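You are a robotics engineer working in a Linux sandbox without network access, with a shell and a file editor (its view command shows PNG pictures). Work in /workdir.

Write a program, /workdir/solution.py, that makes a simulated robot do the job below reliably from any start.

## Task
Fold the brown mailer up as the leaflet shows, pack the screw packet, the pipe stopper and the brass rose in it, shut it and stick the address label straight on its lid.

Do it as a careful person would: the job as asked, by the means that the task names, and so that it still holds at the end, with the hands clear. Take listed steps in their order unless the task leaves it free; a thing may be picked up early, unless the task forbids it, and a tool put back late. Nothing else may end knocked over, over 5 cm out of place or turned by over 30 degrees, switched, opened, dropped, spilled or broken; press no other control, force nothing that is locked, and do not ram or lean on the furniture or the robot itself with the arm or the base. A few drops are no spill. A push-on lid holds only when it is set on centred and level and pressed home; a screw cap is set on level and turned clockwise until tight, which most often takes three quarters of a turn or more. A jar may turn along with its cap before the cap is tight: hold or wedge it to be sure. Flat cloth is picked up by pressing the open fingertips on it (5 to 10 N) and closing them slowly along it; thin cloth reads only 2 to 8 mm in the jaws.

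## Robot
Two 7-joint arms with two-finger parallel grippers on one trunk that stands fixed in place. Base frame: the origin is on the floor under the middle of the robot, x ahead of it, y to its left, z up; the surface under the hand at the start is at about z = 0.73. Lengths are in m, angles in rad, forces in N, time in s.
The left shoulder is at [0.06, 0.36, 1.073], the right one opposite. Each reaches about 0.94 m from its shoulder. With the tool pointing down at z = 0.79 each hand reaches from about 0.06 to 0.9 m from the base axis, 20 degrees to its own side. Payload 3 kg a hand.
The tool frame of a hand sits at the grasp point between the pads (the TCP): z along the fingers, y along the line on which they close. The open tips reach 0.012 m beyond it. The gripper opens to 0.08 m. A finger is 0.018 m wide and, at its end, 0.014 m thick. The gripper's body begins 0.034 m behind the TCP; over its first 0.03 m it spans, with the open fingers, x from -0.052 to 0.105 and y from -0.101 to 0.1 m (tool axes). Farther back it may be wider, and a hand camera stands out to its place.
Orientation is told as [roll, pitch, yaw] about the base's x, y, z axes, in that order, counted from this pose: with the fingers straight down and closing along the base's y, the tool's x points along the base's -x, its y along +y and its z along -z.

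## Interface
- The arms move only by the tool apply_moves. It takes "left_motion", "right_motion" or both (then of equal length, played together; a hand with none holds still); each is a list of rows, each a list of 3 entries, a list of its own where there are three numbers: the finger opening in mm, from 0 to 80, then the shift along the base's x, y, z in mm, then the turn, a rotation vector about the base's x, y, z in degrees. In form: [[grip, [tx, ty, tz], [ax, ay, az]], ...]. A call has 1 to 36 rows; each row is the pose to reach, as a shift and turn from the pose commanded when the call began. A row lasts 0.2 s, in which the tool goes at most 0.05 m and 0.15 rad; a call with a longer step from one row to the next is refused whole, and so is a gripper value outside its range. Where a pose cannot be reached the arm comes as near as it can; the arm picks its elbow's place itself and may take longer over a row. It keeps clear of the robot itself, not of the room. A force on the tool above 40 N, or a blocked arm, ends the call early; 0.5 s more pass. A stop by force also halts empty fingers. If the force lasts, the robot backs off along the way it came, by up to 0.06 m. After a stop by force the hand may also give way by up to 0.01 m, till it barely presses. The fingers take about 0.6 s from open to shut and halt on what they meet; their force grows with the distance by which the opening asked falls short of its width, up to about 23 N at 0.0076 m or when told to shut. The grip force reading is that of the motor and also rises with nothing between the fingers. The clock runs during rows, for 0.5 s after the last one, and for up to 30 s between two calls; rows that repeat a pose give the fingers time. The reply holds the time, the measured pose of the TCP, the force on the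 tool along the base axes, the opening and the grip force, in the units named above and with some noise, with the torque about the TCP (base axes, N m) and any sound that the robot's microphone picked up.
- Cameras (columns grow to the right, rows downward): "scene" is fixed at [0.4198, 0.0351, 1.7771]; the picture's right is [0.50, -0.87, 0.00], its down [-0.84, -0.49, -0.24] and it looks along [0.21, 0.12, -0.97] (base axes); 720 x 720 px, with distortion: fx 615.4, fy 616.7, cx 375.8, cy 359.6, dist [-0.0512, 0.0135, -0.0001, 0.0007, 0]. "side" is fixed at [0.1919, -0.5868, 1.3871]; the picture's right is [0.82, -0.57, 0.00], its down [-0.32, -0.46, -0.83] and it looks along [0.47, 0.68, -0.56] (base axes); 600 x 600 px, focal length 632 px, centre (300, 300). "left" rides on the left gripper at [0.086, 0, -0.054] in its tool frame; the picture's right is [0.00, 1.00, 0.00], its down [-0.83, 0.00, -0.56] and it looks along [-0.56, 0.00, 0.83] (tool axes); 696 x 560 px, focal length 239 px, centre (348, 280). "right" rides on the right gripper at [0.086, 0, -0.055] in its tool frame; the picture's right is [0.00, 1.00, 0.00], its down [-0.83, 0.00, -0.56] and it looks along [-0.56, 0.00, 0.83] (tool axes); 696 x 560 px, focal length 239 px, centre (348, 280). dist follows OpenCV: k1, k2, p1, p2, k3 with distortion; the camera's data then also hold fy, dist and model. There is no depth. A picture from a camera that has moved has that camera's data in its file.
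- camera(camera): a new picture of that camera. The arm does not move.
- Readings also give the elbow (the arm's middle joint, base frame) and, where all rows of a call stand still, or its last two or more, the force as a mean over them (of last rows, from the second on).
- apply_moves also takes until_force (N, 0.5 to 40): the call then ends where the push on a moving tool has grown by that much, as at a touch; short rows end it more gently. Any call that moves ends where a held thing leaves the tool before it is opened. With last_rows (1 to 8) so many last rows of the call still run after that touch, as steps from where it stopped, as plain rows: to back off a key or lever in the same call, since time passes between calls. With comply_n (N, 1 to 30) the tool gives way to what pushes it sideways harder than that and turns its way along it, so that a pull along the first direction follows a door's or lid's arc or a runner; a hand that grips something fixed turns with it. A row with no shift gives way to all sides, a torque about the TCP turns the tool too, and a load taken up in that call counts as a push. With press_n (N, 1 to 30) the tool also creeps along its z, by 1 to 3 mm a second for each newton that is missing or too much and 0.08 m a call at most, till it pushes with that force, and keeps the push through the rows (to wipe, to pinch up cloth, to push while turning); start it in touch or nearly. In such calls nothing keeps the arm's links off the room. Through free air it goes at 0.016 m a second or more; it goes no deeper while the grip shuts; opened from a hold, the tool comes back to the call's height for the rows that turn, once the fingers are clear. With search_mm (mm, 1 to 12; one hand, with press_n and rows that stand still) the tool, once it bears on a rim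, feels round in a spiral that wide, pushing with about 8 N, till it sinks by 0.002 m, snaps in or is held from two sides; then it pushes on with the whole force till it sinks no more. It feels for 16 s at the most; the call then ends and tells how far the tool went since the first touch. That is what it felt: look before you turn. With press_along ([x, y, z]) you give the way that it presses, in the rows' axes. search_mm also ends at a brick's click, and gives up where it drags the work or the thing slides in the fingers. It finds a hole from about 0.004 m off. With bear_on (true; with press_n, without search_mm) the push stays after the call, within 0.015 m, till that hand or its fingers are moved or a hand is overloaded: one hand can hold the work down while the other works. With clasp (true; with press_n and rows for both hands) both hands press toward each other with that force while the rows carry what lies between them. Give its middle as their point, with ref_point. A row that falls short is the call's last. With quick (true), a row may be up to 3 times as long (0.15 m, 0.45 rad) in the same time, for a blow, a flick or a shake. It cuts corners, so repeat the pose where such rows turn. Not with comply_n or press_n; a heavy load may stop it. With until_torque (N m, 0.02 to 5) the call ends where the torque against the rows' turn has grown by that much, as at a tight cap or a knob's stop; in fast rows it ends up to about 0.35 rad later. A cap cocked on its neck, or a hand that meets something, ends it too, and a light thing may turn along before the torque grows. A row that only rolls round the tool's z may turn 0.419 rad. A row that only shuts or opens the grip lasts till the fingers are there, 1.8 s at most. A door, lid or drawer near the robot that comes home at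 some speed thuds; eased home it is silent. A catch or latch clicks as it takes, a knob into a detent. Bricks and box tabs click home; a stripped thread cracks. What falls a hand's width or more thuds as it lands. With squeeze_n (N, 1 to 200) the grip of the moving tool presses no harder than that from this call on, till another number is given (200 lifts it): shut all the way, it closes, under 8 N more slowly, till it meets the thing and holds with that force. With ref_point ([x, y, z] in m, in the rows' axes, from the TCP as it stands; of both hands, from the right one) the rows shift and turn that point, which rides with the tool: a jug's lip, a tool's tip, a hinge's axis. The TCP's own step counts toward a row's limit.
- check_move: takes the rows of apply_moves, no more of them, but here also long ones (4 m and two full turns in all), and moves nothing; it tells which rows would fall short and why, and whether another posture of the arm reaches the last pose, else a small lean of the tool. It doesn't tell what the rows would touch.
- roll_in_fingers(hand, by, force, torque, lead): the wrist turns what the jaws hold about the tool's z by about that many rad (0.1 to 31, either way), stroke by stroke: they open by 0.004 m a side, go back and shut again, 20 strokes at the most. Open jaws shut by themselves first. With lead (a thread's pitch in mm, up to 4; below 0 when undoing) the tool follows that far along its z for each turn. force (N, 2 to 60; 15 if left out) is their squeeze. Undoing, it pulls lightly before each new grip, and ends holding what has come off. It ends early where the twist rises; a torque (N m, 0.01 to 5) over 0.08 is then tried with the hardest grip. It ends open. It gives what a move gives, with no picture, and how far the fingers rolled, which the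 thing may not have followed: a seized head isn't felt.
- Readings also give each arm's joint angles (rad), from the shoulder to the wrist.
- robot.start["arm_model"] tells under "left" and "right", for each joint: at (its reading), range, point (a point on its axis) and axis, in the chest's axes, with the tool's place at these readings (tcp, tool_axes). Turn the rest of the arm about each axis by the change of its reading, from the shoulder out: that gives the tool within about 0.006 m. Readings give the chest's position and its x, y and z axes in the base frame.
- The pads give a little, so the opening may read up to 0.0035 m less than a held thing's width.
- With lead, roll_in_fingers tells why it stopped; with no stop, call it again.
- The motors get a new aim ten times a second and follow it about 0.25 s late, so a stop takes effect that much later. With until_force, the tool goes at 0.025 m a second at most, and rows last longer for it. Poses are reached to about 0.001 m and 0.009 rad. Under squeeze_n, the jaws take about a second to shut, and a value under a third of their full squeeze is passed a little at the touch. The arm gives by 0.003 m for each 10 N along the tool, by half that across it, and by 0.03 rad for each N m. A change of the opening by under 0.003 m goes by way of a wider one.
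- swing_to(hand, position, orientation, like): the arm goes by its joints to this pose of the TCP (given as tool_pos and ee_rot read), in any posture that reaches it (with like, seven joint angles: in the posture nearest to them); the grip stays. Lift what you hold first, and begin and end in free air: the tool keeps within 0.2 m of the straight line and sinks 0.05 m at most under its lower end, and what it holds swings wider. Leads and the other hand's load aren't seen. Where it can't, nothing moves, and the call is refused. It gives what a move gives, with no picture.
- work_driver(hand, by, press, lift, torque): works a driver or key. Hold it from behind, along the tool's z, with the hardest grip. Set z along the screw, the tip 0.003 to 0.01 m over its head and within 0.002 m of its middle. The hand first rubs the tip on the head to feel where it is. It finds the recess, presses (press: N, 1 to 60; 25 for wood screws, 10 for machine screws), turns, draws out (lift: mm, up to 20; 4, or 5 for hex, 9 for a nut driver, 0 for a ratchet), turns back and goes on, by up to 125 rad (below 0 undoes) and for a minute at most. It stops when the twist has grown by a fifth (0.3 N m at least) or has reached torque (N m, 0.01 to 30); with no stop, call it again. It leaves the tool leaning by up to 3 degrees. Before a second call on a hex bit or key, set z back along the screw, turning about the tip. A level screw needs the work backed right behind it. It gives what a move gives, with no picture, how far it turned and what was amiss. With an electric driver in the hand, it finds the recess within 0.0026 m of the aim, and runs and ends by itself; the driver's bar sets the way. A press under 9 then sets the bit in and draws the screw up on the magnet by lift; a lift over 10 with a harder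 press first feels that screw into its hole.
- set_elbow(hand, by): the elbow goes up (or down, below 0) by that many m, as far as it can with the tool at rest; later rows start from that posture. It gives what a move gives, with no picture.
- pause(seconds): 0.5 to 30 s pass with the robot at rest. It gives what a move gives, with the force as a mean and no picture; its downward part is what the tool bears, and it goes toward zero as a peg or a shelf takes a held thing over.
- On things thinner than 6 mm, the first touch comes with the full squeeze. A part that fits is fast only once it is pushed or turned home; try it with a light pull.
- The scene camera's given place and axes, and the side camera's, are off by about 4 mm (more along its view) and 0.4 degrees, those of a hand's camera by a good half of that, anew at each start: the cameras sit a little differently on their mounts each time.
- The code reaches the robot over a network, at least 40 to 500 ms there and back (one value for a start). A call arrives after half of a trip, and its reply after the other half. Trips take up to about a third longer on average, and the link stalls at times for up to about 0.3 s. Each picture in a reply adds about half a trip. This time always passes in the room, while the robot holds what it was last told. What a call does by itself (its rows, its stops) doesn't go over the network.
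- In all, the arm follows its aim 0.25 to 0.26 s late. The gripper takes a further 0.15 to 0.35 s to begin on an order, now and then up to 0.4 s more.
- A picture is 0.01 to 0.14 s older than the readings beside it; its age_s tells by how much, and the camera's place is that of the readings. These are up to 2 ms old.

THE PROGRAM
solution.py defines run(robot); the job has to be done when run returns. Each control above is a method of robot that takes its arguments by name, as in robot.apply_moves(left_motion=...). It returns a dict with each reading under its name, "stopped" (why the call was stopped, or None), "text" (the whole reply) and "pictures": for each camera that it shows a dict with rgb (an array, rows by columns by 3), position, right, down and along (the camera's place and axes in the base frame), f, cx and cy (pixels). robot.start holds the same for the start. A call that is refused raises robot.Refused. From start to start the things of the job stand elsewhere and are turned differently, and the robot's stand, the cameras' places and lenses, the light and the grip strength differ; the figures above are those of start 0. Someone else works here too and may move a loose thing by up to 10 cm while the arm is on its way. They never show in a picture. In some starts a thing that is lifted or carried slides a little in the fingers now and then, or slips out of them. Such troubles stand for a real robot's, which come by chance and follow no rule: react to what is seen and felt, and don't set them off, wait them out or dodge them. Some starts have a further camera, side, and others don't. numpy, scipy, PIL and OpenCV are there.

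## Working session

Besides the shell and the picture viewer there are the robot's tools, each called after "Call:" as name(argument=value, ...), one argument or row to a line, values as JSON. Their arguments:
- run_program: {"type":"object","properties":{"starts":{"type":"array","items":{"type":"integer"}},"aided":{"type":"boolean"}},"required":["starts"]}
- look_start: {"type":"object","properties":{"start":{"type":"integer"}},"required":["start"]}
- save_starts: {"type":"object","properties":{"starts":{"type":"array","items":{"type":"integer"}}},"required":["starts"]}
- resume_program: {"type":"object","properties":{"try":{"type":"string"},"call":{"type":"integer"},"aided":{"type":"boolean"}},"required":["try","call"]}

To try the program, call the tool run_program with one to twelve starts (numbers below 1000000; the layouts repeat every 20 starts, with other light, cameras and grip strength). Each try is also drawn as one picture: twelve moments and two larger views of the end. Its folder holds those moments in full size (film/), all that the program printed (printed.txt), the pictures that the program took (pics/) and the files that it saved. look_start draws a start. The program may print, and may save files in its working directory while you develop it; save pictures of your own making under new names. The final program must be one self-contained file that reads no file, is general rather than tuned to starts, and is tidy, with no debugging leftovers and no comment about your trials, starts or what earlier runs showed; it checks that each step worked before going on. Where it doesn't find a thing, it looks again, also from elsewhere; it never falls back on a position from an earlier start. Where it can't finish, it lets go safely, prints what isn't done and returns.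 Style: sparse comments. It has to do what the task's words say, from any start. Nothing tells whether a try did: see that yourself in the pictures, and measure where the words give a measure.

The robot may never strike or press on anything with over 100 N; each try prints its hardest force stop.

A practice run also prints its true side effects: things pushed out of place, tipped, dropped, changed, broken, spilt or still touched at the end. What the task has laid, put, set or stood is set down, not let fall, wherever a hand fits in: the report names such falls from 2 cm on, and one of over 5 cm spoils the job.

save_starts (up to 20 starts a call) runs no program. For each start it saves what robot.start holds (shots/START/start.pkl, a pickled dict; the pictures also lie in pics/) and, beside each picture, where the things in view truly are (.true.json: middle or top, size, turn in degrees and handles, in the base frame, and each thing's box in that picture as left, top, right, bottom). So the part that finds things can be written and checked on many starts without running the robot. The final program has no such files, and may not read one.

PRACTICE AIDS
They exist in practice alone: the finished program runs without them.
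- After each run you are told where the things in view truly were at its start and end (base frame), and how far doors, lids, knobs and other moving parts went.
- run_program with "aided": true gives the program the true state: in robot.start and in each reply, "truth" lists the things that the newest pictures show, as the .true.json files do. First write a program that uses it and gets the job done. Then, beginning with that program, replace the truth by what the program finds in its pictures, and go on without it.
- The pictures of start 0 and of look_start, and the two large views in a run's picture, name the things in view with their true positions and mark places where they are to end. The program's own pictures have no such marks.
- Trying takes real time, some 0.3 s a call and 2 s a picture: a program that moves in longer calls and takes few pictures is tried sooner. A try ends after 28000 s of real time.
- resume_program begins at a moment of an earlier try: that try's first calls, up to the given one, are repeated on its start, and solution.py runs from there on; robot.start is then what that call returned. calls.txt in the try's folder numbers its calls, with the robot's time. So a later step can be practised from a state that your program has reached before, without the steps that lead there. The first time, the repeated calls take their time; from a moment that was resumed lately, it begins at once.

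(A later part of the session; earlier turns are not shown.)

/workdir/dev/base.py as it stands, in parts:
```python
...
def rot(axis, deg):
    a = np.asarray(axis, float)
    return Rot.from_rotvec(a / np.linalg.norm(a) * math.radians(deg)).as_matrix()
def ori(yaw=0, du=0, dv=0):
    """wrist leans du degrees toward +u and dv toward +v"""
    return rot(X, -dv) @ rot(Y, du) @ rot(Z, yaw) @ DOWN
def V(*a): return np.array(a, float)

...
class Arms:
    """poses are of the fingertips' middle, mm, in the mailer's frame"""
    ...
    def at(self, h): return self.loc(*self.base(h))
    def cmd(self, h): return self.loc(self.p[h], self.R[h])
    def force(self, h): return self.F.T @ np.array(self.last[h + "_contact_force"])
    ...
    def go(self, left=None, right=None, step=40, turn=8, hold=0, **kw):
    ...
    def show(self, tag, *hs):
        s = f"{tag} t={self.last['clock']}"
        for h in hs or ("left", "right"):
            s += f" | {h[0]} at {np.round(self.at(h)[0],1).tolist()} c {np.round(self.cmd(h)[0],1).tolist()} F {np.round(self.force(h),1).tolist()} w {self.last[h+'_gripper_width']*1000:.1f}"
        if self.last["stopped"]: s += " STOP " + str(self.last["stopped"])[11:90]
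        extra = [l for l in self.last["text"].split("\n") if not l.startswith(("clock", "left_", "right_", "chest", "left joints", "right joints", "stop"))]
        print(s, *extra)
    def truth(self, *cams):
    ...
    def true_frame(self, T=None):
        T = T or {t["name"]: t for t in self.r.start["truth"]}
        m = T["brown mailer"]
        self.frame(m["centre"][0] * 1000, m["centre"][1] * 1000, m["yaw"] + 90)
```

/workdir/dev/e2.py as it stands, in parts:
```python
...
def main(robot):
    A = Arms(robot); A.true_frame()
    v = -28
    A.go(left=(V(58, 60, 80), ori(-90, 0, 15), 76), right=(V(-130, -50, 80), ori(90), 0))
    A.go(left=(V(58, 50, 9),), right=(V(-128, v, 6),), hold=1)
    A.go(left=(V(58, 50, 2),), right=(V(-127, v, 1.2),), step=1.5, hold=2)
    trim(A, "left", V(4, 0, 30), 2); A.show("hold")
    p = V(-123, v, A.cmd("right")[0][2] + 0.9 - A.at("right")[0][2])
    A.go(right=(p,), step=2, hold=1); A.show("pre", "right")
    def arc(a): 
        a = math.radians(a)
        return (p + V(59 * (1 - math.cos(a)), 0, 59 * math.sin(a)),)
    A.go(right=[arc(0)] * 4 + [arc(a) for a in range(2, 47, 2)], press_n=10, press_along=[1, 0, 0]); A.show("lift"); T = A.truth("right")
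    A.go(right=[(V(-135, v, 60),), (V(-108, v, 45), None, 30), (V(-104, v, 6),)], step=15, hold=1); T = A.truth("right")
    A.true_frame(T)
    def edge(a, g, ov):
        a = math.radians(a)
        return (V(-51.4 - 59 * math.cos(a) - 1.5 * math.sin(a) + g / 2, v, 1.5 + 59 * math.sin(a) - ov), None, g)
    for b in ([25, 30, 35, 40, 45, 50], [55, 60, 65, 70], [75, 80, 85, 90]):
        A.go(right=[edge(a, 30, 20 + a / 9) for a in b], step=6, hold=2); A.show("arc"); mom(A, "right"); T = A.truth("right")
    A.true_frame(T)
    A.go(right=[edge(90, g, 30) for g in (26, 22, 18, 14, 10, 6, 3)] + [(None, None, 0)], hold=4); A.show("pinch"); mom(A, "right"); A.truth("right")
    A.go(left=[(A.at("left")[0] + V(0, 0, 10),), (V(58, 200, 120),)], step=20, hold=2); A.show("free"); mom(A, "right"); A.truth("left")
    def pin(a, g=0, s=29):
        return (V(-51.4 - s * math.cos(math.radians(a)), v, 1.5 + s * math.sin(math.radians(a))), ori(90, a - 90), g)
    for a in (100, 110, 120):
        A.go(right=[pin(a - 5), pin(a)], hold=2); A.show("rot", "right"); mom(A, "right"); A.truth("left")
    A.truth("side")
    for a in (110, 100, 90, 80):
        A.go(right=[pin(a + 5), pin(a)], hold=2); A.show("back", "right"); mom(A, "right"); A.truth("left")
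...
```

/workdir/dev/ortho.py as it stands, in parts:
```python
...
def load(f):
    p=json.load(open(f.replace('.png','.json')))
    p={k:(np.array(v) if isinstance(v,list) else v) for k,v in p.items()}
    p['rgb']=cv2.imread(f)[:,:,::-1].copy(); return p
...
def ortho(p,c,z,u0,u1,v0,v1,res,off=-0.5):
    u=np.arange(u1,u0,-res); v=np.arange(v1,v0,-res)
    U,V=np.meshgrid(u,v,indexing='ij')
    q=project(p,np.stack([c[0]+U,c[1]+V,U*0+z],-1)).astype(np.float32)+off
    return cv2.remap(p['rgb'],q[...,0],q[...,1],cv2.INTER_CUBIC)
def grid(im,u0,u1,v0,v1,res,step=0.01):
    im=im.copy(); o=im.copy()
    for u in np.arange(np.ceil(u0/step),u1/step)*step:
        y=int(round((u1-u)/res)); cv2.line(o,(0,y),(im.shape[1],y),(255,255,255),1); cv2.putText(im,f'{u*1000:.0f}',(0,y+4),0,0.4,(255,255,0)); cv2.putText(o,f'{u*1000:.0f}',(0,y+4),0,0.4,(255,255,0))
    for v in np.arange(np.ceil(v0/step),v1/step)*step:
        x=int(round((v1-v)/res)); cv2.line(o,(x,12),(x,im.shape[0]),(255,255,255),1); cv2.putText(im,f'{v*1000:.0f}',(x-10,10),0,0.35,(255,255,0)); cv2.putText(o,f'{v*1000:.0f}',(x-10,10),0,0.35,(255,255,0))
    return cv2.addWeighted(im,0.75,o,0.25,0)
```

View /workdir/dev/a.png

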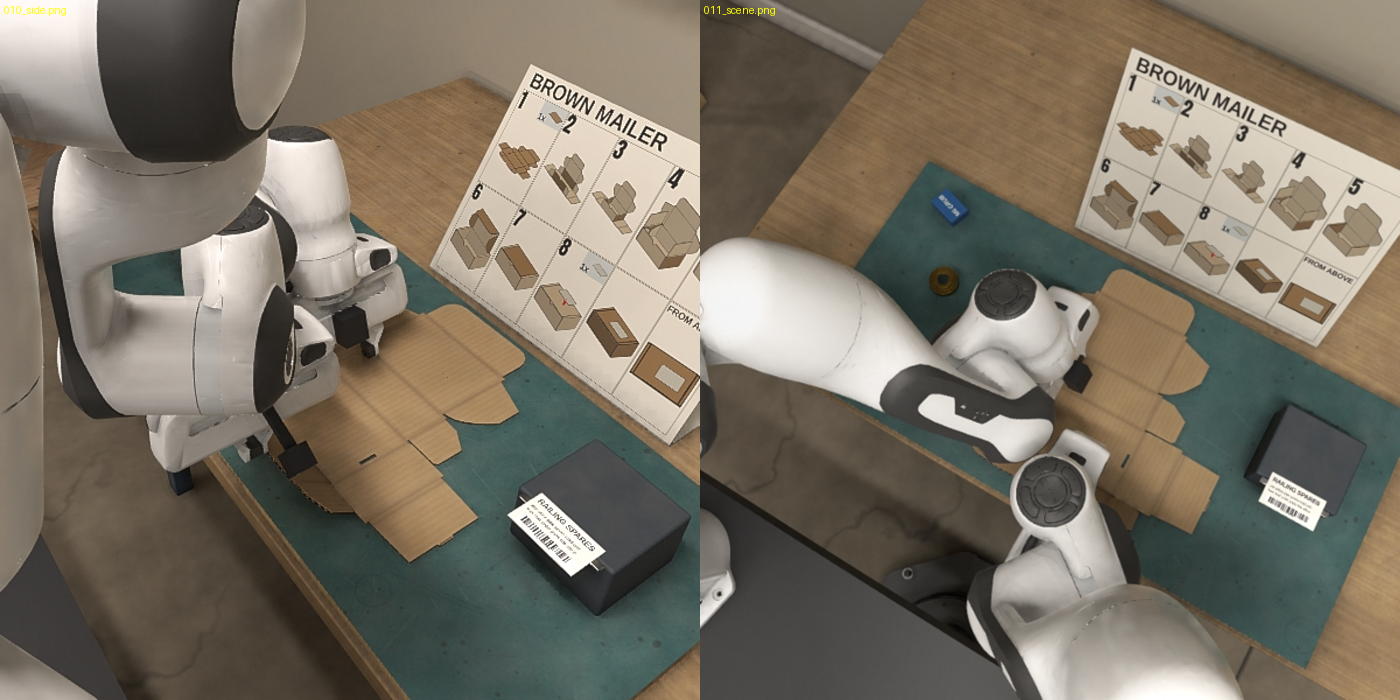

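```bash
cd /workdir; sed -i 's/right=(V(-130, -50, 80), ori(90), 0))/right=(V(-130, -50, 80), ori(90, 0, -8), 0))/; s/ori(-90, 0, 15), 76/ori(-90, 0, 17), 76/; s/ori(90, a - 90), g)/ori(90, a - 90, -8), g)/; s/right=(V(-127, v, 1.2),)/right=(V(-127, v, 2.2),)/; s/+ 0.9 - A.at/+ 1.7 - A.at/' dev/e2.py; cat dev/base.py dev/e2.py > solution.py
```

```text
(no output)
```

Call:
run_program(
  starts=[7],
  aided=true,
)

```text
start 7: the program ran to its end; ended at 22 s after 13 calls; force stops 1, the hardest at 40 N; side effects: parcel is still touched; parcel back is still touched; picture: runs/015_start7/film.png
truly, at the start (base frame, m): brown mailer middle [0.488, -0.04, 0.743], turned -90.0 degrees; screw packet middle [0.705, 0.31, 0.75], turned 72.0 degrees; brown mailer inside top [0.492, -0.04, 0.745], turned -90.0 degrees; pipe stopper middle [0.501, 0.304, 0.75], turned 102.0 degrees; brass rose middle [0.595, 0.252, 0.75], turned -63.0 degrees; address label middle [0.543, -0.34, 0.817], turned -90.0 degrees; label feeder middle [0.604, -0.34, 0.779], turned -90.0 degrees; brown mailer right back ear middle [0.568, -0.147, 0.743], turned to 0.0 degrees (shut 90.0, open 0.0); brown mailer right lid wing middle [0.649, -0.138, 0.743], turned to 0.0 degrees (shut 90.0, open 0.0); brown mailer right inner wall middle [0.488, -0.223, 0.743], turned to -0.0 degrees (shut 90.0, open 0.0); brown mailer right wall top middle [0.488, -0.191, 0.743], turned to -0.0 degrees (shut 90.0, open 0.0); brown mailer right outer wall middle [0.488, -0.158, 0.743], turned to 0.0 degrees (shut 90.0, open 0.0); brown mailer back wall middle [0.569, -0.04, 0.743], turned to -0.0 degrees (shut 90.0, open 0.0); brown mailer lid middle [0.648, -0.04, 0.743], turned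 to -0.0 degrees (shut 90.0, open 0.0); brown mailer left inner wall middle [0.488, 0.143, 0.743], turned to -0.0 degrees (shut 90.0, open 0.0); teal job board middle [0.563, -0.04, 0.736], turned -90.0 degrees
truly, at the end (base frame, m): brown mailer middle [0.501, -0.043, 0.743], turned -84.0 degrees; screw packet middle [0.705, 0.31, 0.75], turned 72.0 degrees; brown mailer inside top [0.505, -0.043, 0.745], turned -84.0 degrees; pipe stopper middle [0.501, 0.304, 0.75], turned 102.0 degrees; brass rose middle [0.595, 0.252, 0.75], turned -63.0 degrees; address label middle [0.543, -0.34, 0.817], turned -90.0 degrees; brown mailer front wall middle [0.422, -0.051, 0.751], turned to 15.2 degrees (shut 90.0, open 0.0); brown mailer back wall middle [0.582, -0.034, 0.743], turned to 0.0 degrees (shut 90.0, open 0.0); teal job board middle [0.563, -0.04, 0.736], turned -90.0 degrees; brown mailer left back ear middle [0.569, 0.072, 0.744], turned to 0.2 degrees (shut 90.0, open 0.0); brown mailer left outer wall middle [0.488, 0.074, 0.744], turned to 0.1 degrees (shut 90.0, open 0.0); brown mailer right front ear middle [0.434, -0.158, 0.751], turned to -0.0 degrees (shut 90.0, open 0.0); brown mailer left wall top middle [0.485, 0.107, 0.744], turned to 0.0 degrees (shut 90.0, open 0.0); brown mailer left lid wing middle [0.65, 0.072, 0.744], turned to 0.2 degrees (shut 90.0, open 0.0); brown mailer lid middle [0.661, -0.026, 0.744], turned to 0.1 degrees (shut 90.0, open 0.0); brown mailer left front ear middle [0.411, 0.055, 0.751], turned to 0.0 degrees (shut 90.0, open 0.0)
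truly, parts that move: brown mailer right back ear turns from 90 (shut) to 0 (open) degrees: 0 at the start, 0 to 0 on the way, 0 at the end; brown mailer right lid wing turns from 90 (shut) to 0 (open) degrees: 0 at the start, 0 to 0 on the way, 0 at the end; brown mailer right inner wall turns from 90 (shut) to 0 (open) degrees: -0 at the start, -0 to -0 on the way, -0 at the end; brown mailer right wall top turns from 90 (shut) to 0 (open) degrees: -0 at the start, -0 to -0 on the way, -0 at the end; brown mailer right outer wall turns from 90 (shut) to 0 (open) degrees: 0 at the start, 0 to 0 on the way, 0 at the end; brown mailer back wall turns from 90 (shut) to 0 (open) degrees: -0 at the start, -0 to -0 on the way, 0 at the end; brown mailer lid turns from 90 (shut) to 0 (open) degrees: -0 at the start, -0 to 0.1 on the way, 0.1 at the end; brown mailer left inner wall turns from 90 (shut) to 0 (open) degrees: -0 at the start, -0 to -0 on the way, -0 at the end
hold t=9.2 | l at [58.3, 49.4, 5.5] c [54.6, 50.4, -8.1] F [-0.9, -0.7, 26.1] w 76.2 | r at [-127.4, -27.7, 2.1] c [-127.0, -28.0, 2.2] F [0.5, 0.7, 0.4] w 0.2
pre t=10.7 | r at [-123.5, -28.1, 2.0] c [-123.0, -28.0, 1.8] F [-0.8, 0.2, 0.5] w 0.2
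lift t=16.7 | l at [59.7, 50.0, 5.4] c [54.6, 50.4, -8.1] F [2.3, -1.2, 25.4] w 76.1 | r at [-104.1, -28.4, 43.1] c [-103.1, -28.0, 43.1] F [-5.9, -2.3, 0.0] w 0.2
   T: bw=0 fw=44 lbe=0 lfe=0 llw=0 low=0 lwt=-0 l=0 rfe=-0 box [2.0, 0.0, 1.0] yaw 1.0 tilt 0
   T: bw=-0 fw=5 lbe=0 lfe=0 llw=0 low=0 lwt=-0 l=0 rfe=-0 box [2.0, 0.0, 1.0] yaw 1.0 tilt 0
ABORT t=21.9 | l at [60.5, 49.7, 5.9] c [53.5, 49.4, -8.1] F [-0.4, -0.4, 0.9] w 76.1 | r at [-84.2, -29.7, 14.8] c [-84.0, -29.6, 14.8] F [0.1, -0.7, 0.0] w 30.2 STOP row 8 (left hand): the force on the tool passed its limit at 40 N (the readings
   T: bw=0 fw=15 lbe=0 lfe=0 llw=0 low=0 lwt=0 l=0 rfe=-0 box [11.0, -3.0, 1.0] yaw 6.0 tilt 0
```

```bash
cd /workdir; python3 - <<'E'
s=open('dev/e2.py').read()
s=s.replace("(V(-108, v, 45), None, 30), (V(-104, v, 6),)]","(V(-88, v, 60), None, 56), (V(-86, v, 7),)]")
s=s.replace("edge(a, 30, 20 + a / 9) for a in b","edge(a, min(56, 30 / math.tan(math.radians(a)) + 14), 14 + a / 5.6) for a in b")
s=s.replace("for g in (26, 22, 18, 14, 10, 6, 3)","for g in (10, 6, 3)")
open('dev/e2.py','w').write(s)
E
cat dev/base.py dev/e2.py > solution.py
```

```text
(no output)
```

Call:
run_program(
  starts=[7],
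  aided=true,
)

```text
start 7: the program ran to its end; ended at 48 s after 37 calls; force stops 0; side effects: none; picture: runs/016_start7/film.png
truly, at the start (base frame, m): brown mailer middle [0.488, -0.04, 0.743], turned -90.0 degrees; screw packet middle [0.705, 0.31, 0.75], turned 72.0 degrees; brown mailer inside top [0.492, -0.04, 0.745], turned -90.0 degrees; pipe stopper middle [0.501, 0.304, 0.75], turned 102.0 degrees; brass rose middle [0.595, 0.252, 0.75], turned -63.0 degrees; address label middle [0.543, -0.34, 0.817], turned -90.0 degrees; label feeder middle [0.604, -0.34, 0.779], turned -90.0 degrees; brown mailer right back ear middle [0.568, -0.147, 0.743], turned to 0.0 degrees (shut 90.0, open 0.0); brown mailer right lid wing middle [0.649, -0.138, 0.743], turned to 0.0 degrees (shut 90.0, open 0.0); brown mailer right inner wall middle [0.488, -0.223, 0.743], turned to -0.0 degrees (shut 90.0, open 0.0); brown mailer right wall top middle [0.488, -0.191, 0.743], turned to -0.0 degrees (shut 90.0, open 0.0); brown mailer right outer wall middle [0.488, -0.158, 0.743], turned to 0.0 degrees (shut 90.0, open 0.0); brown mailer back wall middle [0.569, -0.04, 0.743], turned to -0.0 degrees (shut 90.0, open 0.0); brown mailer lid middle [0.648, -0.04, 0.743], turned to -0.0 degrees (shut 90.0, open 0.0); brown mailer left inner wall middle [0.488, 0.143, 0.743], turned to -0.0 degrees (shut 90.0, open 0.0); teal job board middle [0.563, -0.04, 0.736], turned -90.0 degrees
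truly, at the end (base frame, m): brown mailer middle [0.499, -0.042, 0.744], turned -89.0 degrees; screw packet middle [0.705, 0.31, 0.75], turned 72.0 degrees; brown mailer inside top [0.503, -0.042, 0.745], turned -89.0 degrees; pipe stopper middle [0.501, 0.304, 0.75], turned 102.0 degrees; brass rose middle [0.595, 0.252, 0.75], turned -63.0 degrees; address label middle [0.543, -0.34, 0.817], turned -90.0 degrees; brown mailer front wall middle [0.435, -0.043, 0.77], turned to 63.6 degrees (shut 90.0, open 0.0); brown mailer right front ear middle [0.436, -0.151, 0.769], turned to -0.0 degrees (shut 90.0, open 0.0); brown mailer left inner wall middle [0.497, 0.14, 0.744], turned to -0.0 degrees (shut 90.0, open 0.0); brown mailer left wall top middle [0.497, 0.108, 0.744], turned to -0.0 degrees (shut 90.0, open 0.0); brown mailer right outer wall middle [0.5, -0.16, 0.744], turned to 0.2 degrees (shut 90.0, open 0.0); brown mailer left front ear middle [0.434, 0.064, 0.769], turned to 0.0 degrees (shut 90.0, open 0.0); brown mailer left outer wall middle [0.498, 0.075, 0.744], turned to 0.1 degrees (shut 90.0, open 0.0); brown mailer left back ear middle [0.577, 0.066, 0.744], turned to 0.1 degrees (shut 90.0, open 0.0); brown mailer right wall top middle [0.501, -0.193, 0.744], turned to -0.0 degrees (shut 90.0, open 0.0); teal job board middle [0.563, -0.04, 0.736], turned -90.0 degrees
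truly, parts that move: brown mailer right back ear turns from 90 (shut) to 0 (open) degrees: 0 at the start, 0 to 0.5 on the way, 0.5 at the end; brown mailer right lid wing turns from 90 (shut) to 0 (open) degrees: 0 at the start, 0 to 0 on the way, 0 at the end; brown mailer right inner wall turns from 90 (shut) to 0 (open) degrees: -0 at the start, -0 to -0 on the way, -0 at the end; brown mailer right wall top turns from 90 (shut) to 0 (open) degrees: -0 at the start, -0 to -0 on the way, -0 at the end; brown mailer right outer wall turns from 90 (shut) to 0 (open) degrees: 0 at the start, 0 to 0.6 on the way, 0.2 at the end; brown mailer back wall turns from 90 (shut) to 0 (open) degrees: -0 at the start, -0 to 0.5 on the way, 0.2 at the end; brown mailer lid turns from 90 (shut) to 0 (open) degrees: -0 at the start, -0 to 0.1 on the way, 0.1 at the end; brown mailer left inner wall turns from 90 (shut) to 0 (open) degrees: -0 at the start, -0 to -0 on the way, -0 at the end
.0, 30.4] F [-3.7, 0.4, 0.7] w 14.2
    M [0.01, 0.0, 0.03] gf 1.9
   T: bw=0 fw=86 lbe=0 llw=0 low=0 lwt=-0 l=0 rfe=-0 row=0 box [4.0, 0.0, 1.0] yaw 2.0 tilt 0
pinch t=29.4 | l at [56.4, 48.8, 5.5] c [50.3, 48.6, -8.2] F [4.4, 2.2, 26.3] w 75.3 | r at [-51.1, -26.8, 31.9] c [-51.4, -28.0, 30.5] F [-5.8, -1.3, 4.3] w 2.7
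    M [0.28, 0.07, 0.29] gf 24.0
   T: bw=0 fw=91 lbe=0 llw=0 low=0 lwt=-0 l=0 rfe=-0 row=0 box [0.0, 0.0, 1.0] yaw 2.0 tilt 0
free t=33.0 | l at [58.1, 198.3, 121.3] c [58.0, 200.0, 120.0] F [-0.8, -0.8, 1.0] w 75.9 | r at [-49.5, -27.0, 32.8] c [-51.4, -28.0, 30.5] F [0.1, -0.5, 0.9] w 2.7
    M [0.14, -0.17, -0.04] gf 23.9
   T: bw=0 fw=89 lfe=0 liw=-0 lwt=-0 rbe=0 rfe=-0 row=0 rwt=-0 box [4.0, -2.0, 2.0] yaw 0.0 tilt 0
rot t=34.6 | r at [-43.7, -26.4, 32.5] c [-46.4, -28.0, 30.1] F [-0.7, 0.6, 1.4] w 2.7
    M [-0.09, -0.1, -0.03] gf 23.6
   T: bw=0 fw=99 lfe=0 liw=-0 lwt=-0 rbe=0 rfe=-0 row=0 rwt=-0 box [2.0, 2.0, 2.0] yaw 4.0 tilt 1
rot t=36.2 | r at [-39.5, -27.3, 30.6] c [-41.5, -28.0, 28.8] F [-0.2, -1.3, 1.1] w 2.7
    M [-0.11, -0.12, -0.02] gf 24.1
   T: bw=0 fw=109 lfe=0 liw=-0 lwt=-0 rbe=0 rfe=-0 row=0 rwt=-0 box [1.0, 2.0, 2.0] yaw 4.0 tilt 0
rot t=37.9 | r at [-34.2, -27.3, 28.7] c [-36.9, -28.0, 26.6] F [-0.5, -0.5, 3.1] w 2.7
    M [-0.2, -0.08, -0.03] gf 24.1
   T: bw=0 fw=119 lfe=0 liw=-0 lwt=-0 rbe=0 rfe=-0 row=0 rwt=-0 box [1.0, 2.0, 2.0] yaw 6.0 tilt 0
   T: bw=0 fw=119 lfe=0 liw=-0 lwt=-0 rbe=0 rfe=-0 row=0 rwt=-0 box [1.0, 2.0, 2.0] yaw 6.0 tilt 0
back t=39.7 | r at [-39.0, -27.7, 30.7] c [-41.5, -28.0, 28.8] F [0.8, -0.0, 0.2] w 2.7
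    M [-0.1, -0.13, 0.05] gf 23.4
   T: bw=0 fw=109 lfe=0 liw=-0 lwt=-0 rbe=0 rfe=-0 row=1 rwt=-0 box [1.0, 2.0, 2.0] yaw 5.0 tilt 0
back t=41.3 | r at [-44.3, -27.2, 32.5] c [-46.4, -28.0, 30.1] F [0.5, 1.0, 1.1] w 2.7
    M [0.18, -0.13, 0.03] gf 24.1
   T: bw=0 fw=99 lfe=0 liw=-0 lwt=-0 rbe=0 rfe=-0 row=1 rwt=-0 box [2.0, 1.0, 2.0] yaw 4.0 tilt 0
back t=43.0 | r at [-50.4, -26.6, 33.0] c [-51.4, -28.0, 30.5] F [-0.0, -0.4, 0.3] w 2.7
    M [0.12, -0.08, -0.03] gf 24.1
   T: bw=0 fw=89 lfe=0 liw=-0 lwt=-0 rbe=0 rfe=-0 row=1 rwt=-0 box [1.0, -0.0, 2.0] yaw 2.0 tilt 0
back t=44.7 | r at [-54.7, -27.7, 31.9] c [-56.4, -28.0, 30.1] F [-0.1, -0.1, 1.3] w 2.7
    M [0.04, -0.06, -0.07] gf 24.5
   T: bw=0 fw=80 lfe=0 liw=-0 low=0 lwt=-0 rfe=-0 row=1 rwt=-0 box [3.0, -2.0, 2.0] yaw 0.0 tilt 0
   T: fw=64 lbe=0 lfe=0 liw=-0 low=0 lwt=-0 rfe=-0 row=0 rwt=-0 box [5.0, -2.0, 2.0] yaw 1.0 tilt 0
```

```bash
cd /workdir; head -16 runs/016_start7/printed.txt; ls runs/016_start7/pics | grep png | tr '\n' ' '
```

```text
hold t=9.4 | l at [58.1, 49.9, 5.3] c [54.6, 50.3, -8.2] F [-2.1, 1.0, 26.8] w 76.2 | r at [-127.6, -28.0, 2.1] c [-127.0, -28.0, 2.2] F [0.3, 1.0, 0.2] w 0.2
pre t=10.8 | r at [-123.4, -27.8, 1.4] c [-123.0, -28.0, 1.8] F [-1.0, -1.4, 1.8] w 0.2
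lift t=16.8 | l at [59.3, 50.2, 5.3] c [54.6, 50.3, -8.2] F [2.1, 0.0, 27.0] w 76.2 | r at [-104.0, -28.8, 43.0] c [-102.9, -28.4, 42.4] F [-6.9, -1.6, 2.0] w 0.2
   T: bw=0 fw=45 lbe=0 lfe=0 llw=0 low=0 lwt=-0 l=0 rfe=-0 box [2.0, 0.0, 1.0] yaw 1.0 tilt 0
   T: bw=-0 fw=18 lbe=0 llw=0 low=0 lwt=-0 l=0 rfe=-0 row=-0 box [2.0, 0.0, 1.0] yaw 0.0 tilt 0
arc t=22.7 | l at [58.3, 50.5, 5.3] c [52.6, 50.3, -8.2] F [3.2, 0.7, 25.8] w 75.4 | r at [-72.9, -27.7, 25.8] c [-70.9, -28.0, 23.8] F [-11.4, -3.8, 7.6] w 41.7
    M [0.04, 0.14, 0.11] gf 6.0
   T: bw=-0 fw=40 lbe=0 llw=0 low=0 lwt=-0 l=0 rfe=-0 row=0 box [3.0, 0.0, 1.0] yaw 1.0 tilt 0
arc t=24.8 | l at [58.8, 50.9, 5.5] c [52.6, 50.3, -8.2] F [4.7, 0.7, 26.2] w 75.3 | r at [-59.4, -27.7, 31.2] c [-60.5, -28.0, 30.4] F [-3.0, -0.5, 0.5] w 26.1
    M [0.01, 0.0, 0.02] gf 1.9
   T: bw=0 fw=64 lbe=0 llw=0 low=0 lwt=-0 l=0 rfe=-0 row=0 box [4.0, 0.0, 1.0] yaw 2.0 tilt 0
arc t=26.8 | l at [58.7, 50.9, 5.5] c [52.6, 50.3, -8.2] F [3.8, 1.5, 26.6] w 75.3 | r at [-44.7, -27.5, 32.3] c [-45.9, -28.0, 30.4] F [-3.7, 0.4, 0.7] w 14.2
    M [0.01, 0.0, 0.03] gf 1.9
   T: bw=0 fw=86 lbe=0 llw=0 low=0 lwt=-0 l=0 rfe=-0 row=0 box [4.0, 0.0, 1.0] yaw 2.0 tilt 0
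pinch t=29.4 | l at [56.4, 48.8, 5.5] c [50.3, 48.6, -8.2] F [4.4, 2.2, 26.3] w 75.3 | r at [-51.1, -26.8, 31.9] c [-51.4, -28.0, 30.5] F [-5.8, -1.3, 4.3] w 2.7
    M [0.28, 0.07, 0.29] gf 24.0
000_left.png 000_right.png 000_scene.png 000_side.png 010_right.png 012_right.png 015_right.png 017_right.png 019_right.png 022_right.png 024_left.png 027_left.png 029_left.png 031_left.png 032_side.png 035_left.png 037_left.png 039_left.png 041_left.png 044_left.png 
```

```bash
cd /workdir
python3 - <<'E'
import sys; sys.path.insert(0,'dev')
from ortho import *
c=(0.488,-0.04)
ims=[]
for f in ('020','022'):
    p=load(f'runs/002_start7/pics/{f}_right.png')
    v0,v1=(0.04,0.14) if f=='020' else (-0.14,-0.04)
    im=ortho(p,c,0.745,0.095,0.275,v0,v1,0.0002)
    ims.append(grid(im,0.095,0.275,v0,v1,0.0002))
cv2.imwrite('dev/a.png',np.hstack([i[:900,:500] for i in ims])[:,:,::-1])
E
```

```text
(no output)
```

View /workdir/dev/a.png

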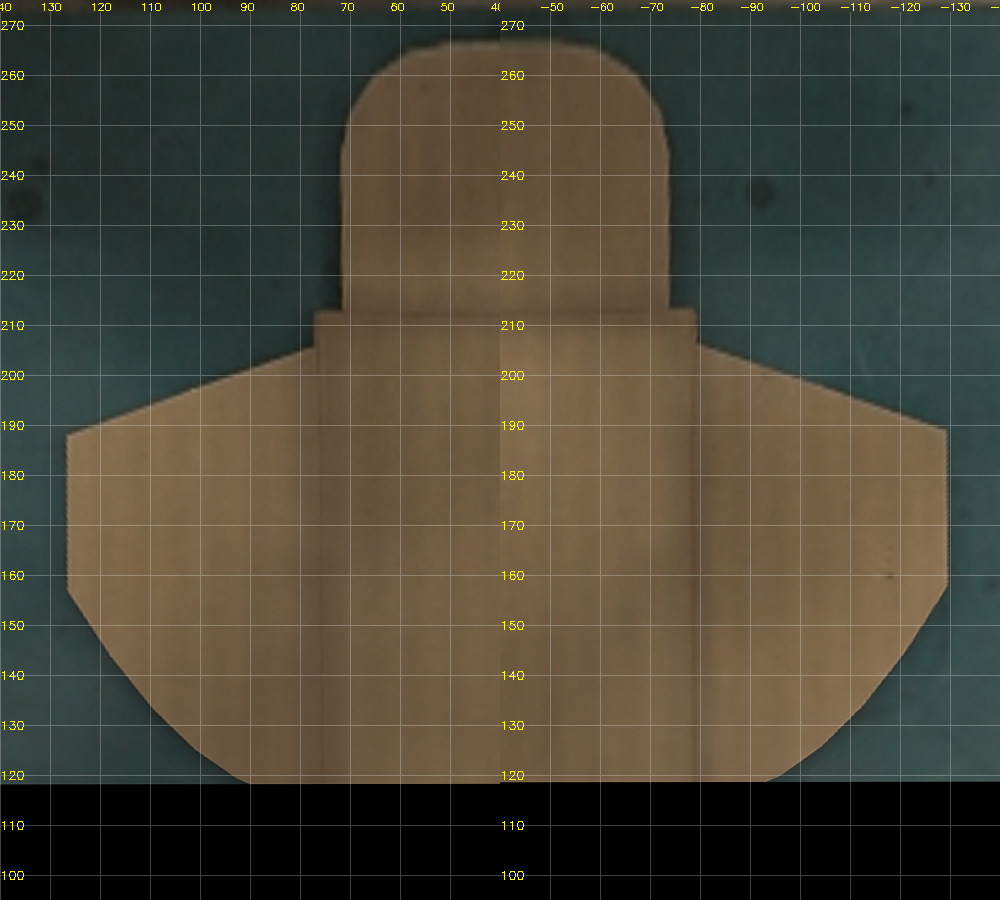

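```bash
cd /workdir; cat > dev/model.py <<'E'
import sys, math, numpy as np, cv2
sys.path.insert(0, '/workdir/dev')
from base import rot, ori, V, X, Y, Z
def sym(h): return h + [(u, -v) for u, v in h[::-1]]
def mir(P, su, sv): return [(u * su, v * sv) for u, v in P]
EAR = [(54.5, 85), (108, 85), (108, 107), (92, 132), (54.5, 132)]
WING = [(113, 77), (203, 77), (186, 128), (156, 128), (142, 120), (132, 112), (123, 103), (117, 92)]
PAN = {"floor": (None, None, None, sym([(-51.4, 88.2), (51.4, 88.2)])),
       "front": ("floor", (-51.4, 0), Y, sym([(-110.5, 85), (-51.4, 85)])),
       "back": ("floor", (51.4, 0), -Y, sym([(51.4, 85), (110.3, 85)])),
       "lid": ("back", (110.3, 0), -Y, sym([(110.3, 77), (210, 77)])),
       "tuck": ("lid", (210, 0), -Y, sym([(210, 73), (241, 73), (256, 66), (262.5, 51)]))}
for n, s in (("L", 1), ("R", -1)):
    PAN["fear" + n] = ("front", (0, 85 * s), X * s, mir(EAR, -1, s))
    PAN["bear" + n] = ("back", (0, 85 * s), X * s, mir(EAR, 1, s))
    PAN["wing" + n] = ("lid", (0, 77 * s), X * s, mir(WING, 1, s))
    PAN["outer" + n] = ("floor", (0, 88.2 * s), X * s, mir([(-53, 88.2), (53, 88.2), (53, 147.2), (-53, 147.2)], 1, s))
    PAN["top" + n] = ("outer" + n, (0, 147.2 * s), X * s, mir([(-48.5, 147.2), (48.5, 147.2), (48.5, 154), (-48.5, 154)], 1, s))
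    PAN["inner" + n] = ("top" + n, (0, 154 * s), X * s, mir([(-48.5, 154), (48.5, 154), (45.5, 209.5), (-45.5, 209.5)], 1, s))
def frames(a):
    T = {}
    for n, (par, h, ax, P) in PAN.items():
        if par is None: T[n] = (np.eye(3), np.zeros(3)); continue
        R0, t0 = T[par]; R = rot(ax, a.get(n, 0)); h = V(*h, 1.5)
        T[n] = (R0 @ R, t0 + R0 @ (h - R @ h))
    return T
def fill(P, d=2.5):
    P = np.array(P, np.float32); out = []
    for a, b in zip(P, np.roll(P, -1, 0)):
        out += list(np.linspace(a, b, int(np.linalg.norm(b - a) / 1.5) + 2))
    for u in np.arange(P[:, 0].min(), P[:, 0].max(), d):
        for v in np.arange(P[:, 1].min(), P[:, 1].max(), d):
            if cv2.pointPolygonTest(P, (float(u), float(v)), False) > 0: out.append((u, v))
    return np.c_[np.array(out), np.full(len(out), 1.5)]
PTS = {n: fill(p[3]) for n, p in PAN.items()}
from scipy.spatial import ConvexHull
def hull(*levels):
    return np.array([(x, y, -h) for h, x0, x1, y0, y1 in levels for x in (x0, x1) for y in (y0, y1)], float)
def hand(g):
    H = {}
    for n, s in (("f+", 1), ("f-", -1)):
        H[n + "tip"] = hull((0, -9, 9, s * g / 2, s * (g / 2 + 14)), (20, -9, 9, s * g / 2, s * (g / 2 + 15)))
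        H[n + "up"] = hull((16, -9, 9, s * (g / 2 + 2), s * (g / 2 + 14.5)), (46, -10.5, 10.5, s * (g / 2 + 2), s * (g / 2 + 26)))
    H["body"] = np.r_[hull((46, -17, 17, -101, 101), (105, -21, 21, -101, 101)), hull((80, -31, 31, -35, 35), (112, -31, 31, -35, 35))]
    H["block"] = hull((57, -52, -30, -15, 15), (95, -52, -30, -15, 15))
    H["cam"] = hull((54, 75, 113, -15, 15), (92, 75, 113, -15, 15))
    H["strut"] = hull((70, 80, 95, -6, 6), (115, 25, 40, -6, 6))
    c = np.radians(np.arange(0, 360, 30))
    H["wrist"] = np.array([(r * math.cos(t), r * math.sin(t), -h) for t in c for r, h in ((44, 112), (52, 200), (50, 280))])
    return H
_H = {}
def hulls(g):
    g = round(g)
    if g not in _H: _H[g] = {n: (P, ConvexHull(P).equations) for n, P in hand(g).items()}
    return _H[g]
def check(p, R, g, a, lim=6, extra=None):
    T = frames(a); out = []
    W = {n: PTS[n] @ T[n][0].T + T[n][1] for n in PAN}
    W.update(extra or {})
    for hn, (P, E) in hulls(g).items():
        z = (P @ R.T + p)[:, 2].min()
        if z < lim: out.append((z, hn, "board"))
        for n, Q in W.items():
            d = (((Q - p) @ R) @ E[:, :3].T + E[:, 3]).max(1).min() - 1.5
            if d < lim: out.append((d, hn, n))
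    return " ".join(f"{h}/{n}:{d:.1f}" for d, h, n in sorted(out))
def cloud(p, R, g):
    rng = np.random.default_rng(0); out = []
    for P, E in hulls(g).values():
        i = ConvexHull(P).simplices; w = rng.dirichlet([.5] * 3, (len(i), 40))
        out.append(np.einsum('tkw,twd->tkd', w, P[i]).reshape(-1, 3))
    return np.concatenate(out) @ R.T + p
E
cat > /tmp/t.py <<'E'
import sys; sys.path.insert(0,'/workdir/dev')
from model import *
print('holder on side panel vs sweeps')
for f in (60,90,120,150,175):
    print(f, check(V(0,165,4),ori(-90,0,12),70,{'front':f},8),'|',check(V(0,165,4),ori(-90,0,12),70,{'back':f,'front':90},8))
E
python3 /tmp/t.py
```

```text
holder on side panel vs sweeps
60 f+tip/innerL:-0.9 f-tip/innerL:-0.9 f+tip/board:2.1 f-tip/board:2.1 f+tip/topL:3.2 f-tip/topL:3.2 f-tip/outerL:6.4 f+tip/outerL:6.4 | f+tip/innerL:-0.9 f-tip/innerL:-0.9 f+tip/board:2.1 f-tip/board:2.1 f+tip/topL:3.2 f-tip/topL:3.2 f-tip/outerL:6.4 f+tip/outerL:6.4
90 f+tip/innerL:-0.9 f-tip/innerL:-0.9 f+tip/board:2.1 f-tip/board:2.1 f+tip/topL:3.2 f-tip/topL:3.2 f-tip/outerL:6.4 f+tip/outerL:6.4 | f+tip/innerL:-0.9 f-tip/innerL:-0.9 f+tip/board:2.1 f-tip/board:2.1 f+tip/topL:3.2 f-tip/topL:3.2 f-tip/outerL:6.4 f+tip/outerL:6.4
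120 f+tip/innerL:-0.9 f-tip/innerL:-0.9 f+tip/board:2.1 f-tip/board:2.1 f+tip/topL:3.2 f-tip/topL:3.2 f-tip/outerL:6.4 f+tip/outerL:6.4 | f+tip/innerL:-0.9 f-tip/innerL:-0.9 block/wingL:1.0 f+tip/board:2.1 f-tip/board:2.1 f+tip/topL:3.2 f-tip/topL:3.2 f-tip/outerL:6.4 f+tip/outerL:6.4
150 f+tip/innerL:-0.9 f-tip/innerL:-0.9 f+tip/board:2.1 f-tip/board:2.1 f+tip/topL:3.2 f-tip/topL:3.2 f-tip/outerL:6.4 f+tip/outerL:6.4 | f+tip/innerL:-0.9 f-tip/innerL:-0.9 f+tip/board:2.1 f-tip/board:2.1 f+tip/topL:3.2 f-tip/topL:3.2 f-tip/outerL:6.4 f+tip/outerL:6.4
175 f+tip/innerL:-0.9 f-tip/innerL:-0.9 f+tip/board:2.1 f-tip/board:2.1 f+tip/topL:3.2 f-tip/topL:3.2 f-tip/outerL:6.4 f+tip/outerL:6.4 | f+tip/innerL:-0.9 f-tip/innerL:-0.9 f+tip/board:2.1 f-tip/board:2.1 f+tip/topL:3.2 f-tip/topL:3.2 f-tip/outerL:6.4 f+tip/outerL:6.4
```

```bash
cd /workdir; cat > dev/e2.py <<'E'
def trim(A, h, F, n=3):
    for _ in range(n):
        d = (A.force(h) - F) * V(0.25, 0.25, 0.36)
        A.go(**{h: (A.cmd(h)[0] + d,)}, step=3, hold=2)
def mom(A, h): print("    M", np.round(A.F.T @ np.array(A.last[h + "_moment"]), 2).tolist(), "gf", A.last[h + "_grip_force"])
def cs(a): return math.cos(math.radians(a)), math.sin(math.radians(a))
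def main(robot):
    A = Arms(robot); A.true_frame()
    v = -28
    A.go(left=(V(58, 60, 80), ori(-90, 0, 17), 76), right=(V(-130, -50, 80), ori(90, 0, -8), 0))
    A.go(left=(V(58, 50, 9),), right=(V(-128, v, 6),), hold=1)
    A.go(left=(V(58, 50, 2),), right=(V(-127, v, 2.2),), step=1.5, hold=2)
    trim(A, "left", V(4, 0, 30), 2)
    p = V(-123, v, A.cmd("right")[0][2] + 1.7 - A.at("right")[0][2])
    A.go(right=(p,), step=2, hold=1)
    def arc(a): 
        c, s = cs(a)
        return (p + V(59 * (1 - c), 0, 59 * s),)
    A.go(right=[arc(0)] * 4 + [arc(a) for a in list(range(2, 21, 2)) + list(range(23, 63, 3))], press_n=10, press_along=[1, 0, 0]); A.show("lift"); T = A.truth("right")
    A.go(right=[(V(-130, v, 55),), (V(-130, v, 12),)], step=15, hold=1)
    A.go(left=[(A.at("left")[0] + V(0, 0, 10),), (V(0, 165, 30), ori(-90, 0, 12), 70), (V(0, 165, 8),)], step=25); T = A.truth("right")
    A.true_frame(T); a0 = T["brown mailer front wall"]["now"]
    A.go(left=(V(0, 165, 2),), step=1.5, hold=2)
    trim(A, "left", V(0, 0, 26), 1)
    def push(a):
        c, s = cs(a)
        if a <= 90: return (V(-51.4 - 59 * c - 1.5 * s - 14, v, 1.5 + 59 * s - 17 + 5 * (a - 30) / 60),)
        return (V(-51.4 - 47 * c - 1.5 * s - 14, v, 1.5 + 47 * s - 1.5 * c + 1.2),)
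    for b in (range(25, 61, 5), range(65, 91, 5), range(100, 131, 10), (140, 150), (160,), (165,), (170,), (173,), (176,)):
        A.go(right=[push(a) for a in b], step=8, hold=2); A.show("arc %d" % b[-1], "right"); T = A.truth("right")
    A.go(right=[push(a) for a in (160, 140, 120, 100, 80)] + [(V(-100, v, 80),)], step=12, hold=2); A.truth("right")
    A.go(left=[(A.at("left")[0] + V(0, 0, 10),), (V(0, 200, 120),)], step=25); T = A.truth("left")
E
cat dev/base.py dev/e2.py > solution.py
```

```text
(no output)
```

Call:
run_program(
  starts=[7],
  aided=true,
)

```text
start 7: the program ran to its end; ended at 49 s after 35 calls; force stops 0; side effects: none; picture: runs/017_start7/film.png
truly, at the start (base frame, m): brown mailer middle [0.488, -0.04, 0.743], turned -90.0 degrees; screw packet middle [0.705, 0.31, 0.75], turned 72.0 degrees; brown mailer inside top [0.492, -0.04, 0.745], turned -90.0 degrees; pipe stopper middle [0.501, 0.304, 0.75], turned 102.0 degrees; brass rose middle [0.595, 0.252, 0.75], turned -63.0 degrees; address label middle [0.543, -0.34, 0.817], turned -90.0 degrees; label feeder middle [0.604, -0.34, 0.779], turned -90.0 degrees; brown mailer right back ear middle [0.568, -0.147, 0.743], turned to 0.0 degrees (shut 90.0, open 0.0); brown mailer right lid wing middle [0.649, -0.138, 0.743], turned to 0.0 degrees (shut 90.0, open 0.0); brown mailer right inner wall middle [0.488, -0.223, 0.743], turned to -0.0 degrees (shut 90.0, open 0.0); brown mailer right wall top middle [0.488, -0.191, 0.743], turned to -0.0 degrees (shut 90.0, open 0.0); brown mailer right outer wall middle [0.488, -0.158, 0.743], turned to 0.0 degrees (shut 90.0, open 0.0); brown mailer back wall middle [0.569, -0.04, 0.743], turned to -0.0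 degrees (shut 90.0, open 0.0); brown mailer lid middle [0.648, -0.04, 0.743], turned to -0.0 degrees (shut 90.0, open 0.0); brown mailer left inner wall middle [0.488, 0.143, 0.743], turned to -0.0 degrees (shut 90.0, open 0.0); teal job board middle [0.563, -0.04, 0.736], turned -90.0 degrees
truly, at the end (base frame, m): brown mailer middle [0.496, -0.039, 0.744], turned -87.0 degrees; screw packet middle [0.705, 0.31, 0.75], turned 72.0 degrees; brown mailer inside top [0.5, -0.038, 0.745], turned -87.0 degrees; pipe stopper middle [0.501, 0.304, 0.75], turned 102.0 degrees; brass rose middle [0.595, 0.252, 0.75], turned -63.0 degrees; address label middle [0.543, -0.34, 0.817], turned -90.0 degrees; brown mailer front wall middle [0.444, -0.041, 0.773], turned to 88.5 degrees (shut 90.0, open 0.0); brown mailer right front ear middle [0.442, -0.147, 0.771], turned to -19.0 degrees (shut 90.0, open 0.0); brown mailer left inner wall middle [0.488, 0.144, 0.743], turned to 0.5 degrees (shut 90.0, open 0.0); brown mailer left wall top middle [0.49, 0.112, 0.744], turned to -0.6 degrees (shut 90.0, open 0.0); brown mailer left front ear middle [0.432, 0.065, 0.771], turned to -19.0 degrees (shut 90.0, open 0.0); brown mailer left outer wall middle [0.491, 0.079, 0.744], turned to 0.0 degrees (shut 90.0, open 0.0); brown mailer right outer wall middle [0.502, -0.157, 0.744], turned to 0.0 degrees (shut 90.0, open 0.0); brown mailer left back ear middle [0.571, 0.072, 0.744], turned to 0.7 degrees (shut 90.0, open 0.0); brown mailer right wall top middle [0.503, -0.189, 0.744], turned to -0.0 degrees (shut 90.0, open 0.0); teal job board middle [0.563, -0.04, 0.736], turned -90.0 degrees
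truly, parts that move: brown mailer right back ear turns from 90 (shut) to 0 (open) degrees: 0 at the start, 0 to 0 on the way, 0 at the end; brown mailer right lid wing turns from 90 (shut) to 0 (open) degrees: 0 at the start, 0 to 0 on the way, 0 at the end; brown mailer right inner wall turns from 90 (shut) to 0 (open) degrees: -0 at the start, -0 to -0 on the way, -0 at the end; brown mailer right wall top turns from 90 (shut) to 0 (open) degrees: -0 at the start, -0 to -0 on the way, -0 at the end; brown mailer right outer wall turns from 90 (shut) to 0 (open) degrees: 0 at the start, 0 to 0.2 on the way, 0 at the end; brown mailer back wall turns from 90 (shut) to 0 (open) degrees: -0 at the start, -0 to -0 on the way, -0 at the end; brown mailer lid turns from 90 (shut) to 0 (open) degrees: -0 at the start, -0 to -0 on the way, 0 at the end; brown mailer left inner wall turns from 90 (shut) to 0 (open) degrees: -0 at the start, -0 to 0.9 on the way, 0.5 at the end
lift t=17.1 | l at [59.5, 50.0, 5.3] c [55.0, 50.6, -8.3] F [-0.9, 2.7, 28.0] w 76.2 | r at [-83.7, -28.3, 53.9] c [-83.7, -28.4, 53.8] F [0.3, 0.4, 0.3] w 0.2
   T: bw=0 fw=18 lbe=0 llw=0 low=0 lwt=-0 l=0 rfe=-0 row=0 box [2.0, -1.0, 1.0] yaw 1.0 tilt 0
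   T: fw=18 lbe=0 lfe=0 liw=-0 llw=0 low=0 lwt=-0 rfe=-0 row=0 rwt=-0 box [1.0, 0.0, 1.0] yaw 1.0 tilt 0
arc 60 t=28.4 | r at [-97.6, -28.1, 37.3] c [-96.2, -28.0, 38.1] F [-3.3, -0.6, -0.9] w 0.2
   T: fw=47 lbe=0 lfe=0 liw=1 llw=0 low=0 lwt=0 rfe=-0 row=0 rwt=-0 box [7.0, -0.0, 4.0] yaw 2.0 tilt 1
arc 90 t=30.8 | r at [-68.6, -27.9, 49.2] c [-66.9, -28.0, 48.5] F [-3.0, -1.6, 0.1] w 0.2
   T: fw=78 lbe=1 lfe=0 liw=1 low=0 lwt=-1 rfe=-0 row=0 rwt=-0 box [9.0, 1.0, 2.0] yaw 3.0 tilt 0
arc 130 t=33.6 | r at [-37.7, -27.3, 41.0] c [-36.3, -28.0, 39.7] F [-2.6, 1.2, 4.1] w 0.2
   T: fw=115 lbe=1 lfe=0 liw=1 low=-0 lwt=-1 rfe=-0 row=0 rwt=-0 box [9.0, 1.0, 1.0] yaw 3.0 tilt 0
arc 150 t=35.6 | r at [-25.5, -27.3, 30.8] c [-25.4, -28.0, 27.5] F [-1.2, 1.5, 7.7] w 0.2
   T: bw=-0 fw=136 lbe=1 lfe=-2 liw=1 low=-0 lwt=-1 rfe=-2 row=0 box [9.0, 1.0, 1.0] yaw 3.0 tilt 0
arc 160 t=37.2 | r at [-22.1, -27.1, 27.0] c [-21.7, -28.0, 20.2] F [-5.3, 0.5, 15.2] w 0.2
   T: bw=-0 fw=142 lbe=1 lfe=-10 liw=1 low=-0 lwt=-1 rfe=-10 row=0 box [9.0, 1.0, 1.0] yaw 3.0 tilt 0
arc 165 t=38.6 | r at [-20.2, -27.2, 24.6] c [-20.4, -28.0, 16.3] F [-5.0, -0.8, 17.7] w 0.2
   T: bw=-0 fw=146 lbe=1 lfe=-18 liw=1 low=0 lwt=-1 rfe=-18 row=0 box [9.0, 1.0, 1.0] yaw 3.0 tilt 0
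arc 170 t=40.1 | r at [-18.5, -27.0, 21.7] c [-19.4, -28.0, 12.3] F [-4.4, 0.6, 19.4] w 0.2
   T: bw=-0 fw=148 lbe=1 lfe=-26 liw=1 low=0 lwt=-1 rfe=-26 row=0 box [9.0, 1.0, 1.0] yaw 3.0 tilt 0
arc 173 t=41.5 | r at [-17.7, -27.0, 20.0] c [-18.9, -28.0, 9.9] F [-3.6, 1.4, 21.6] w 0.2
   T: bw=-0 fw=150 lbe=1 lfe=-31 liw=1 low=0 lwt=-1 rfe=-31 row=0 box [9.0, 1.0, 1.0] yaw 3.0 tilt 0
arc 176 t=42.9 | r at [-16.8, -27.0, 18.5] c [-18.6, -28.0, 7.5] F [-4.5, -0.5, 24.1] w 0.2
   T: bw=-0 fw=153 lbe=1 lfe=-40 liw=1 low=0 lwt=-1 rfe=-40 row=0 box [9.0, 1.0, 1.0] yaw 3.0 tilt 0
   T: fw=88 lbe=1 lfe=-19 liw=1 llw=1 low=-0 lwt=-1 rfe=-19 row=0 box [8.0, 1.0, 2.0] yaw 3.0 tilt 0
   T: fw=88 lbe=1 lfe=-19 liw=0 low=0 lwt=-1 rfe=-19 row=0 rwt=-0 box [7.0, 1.0, 2.0] yaw 3.0 tilt 0
```

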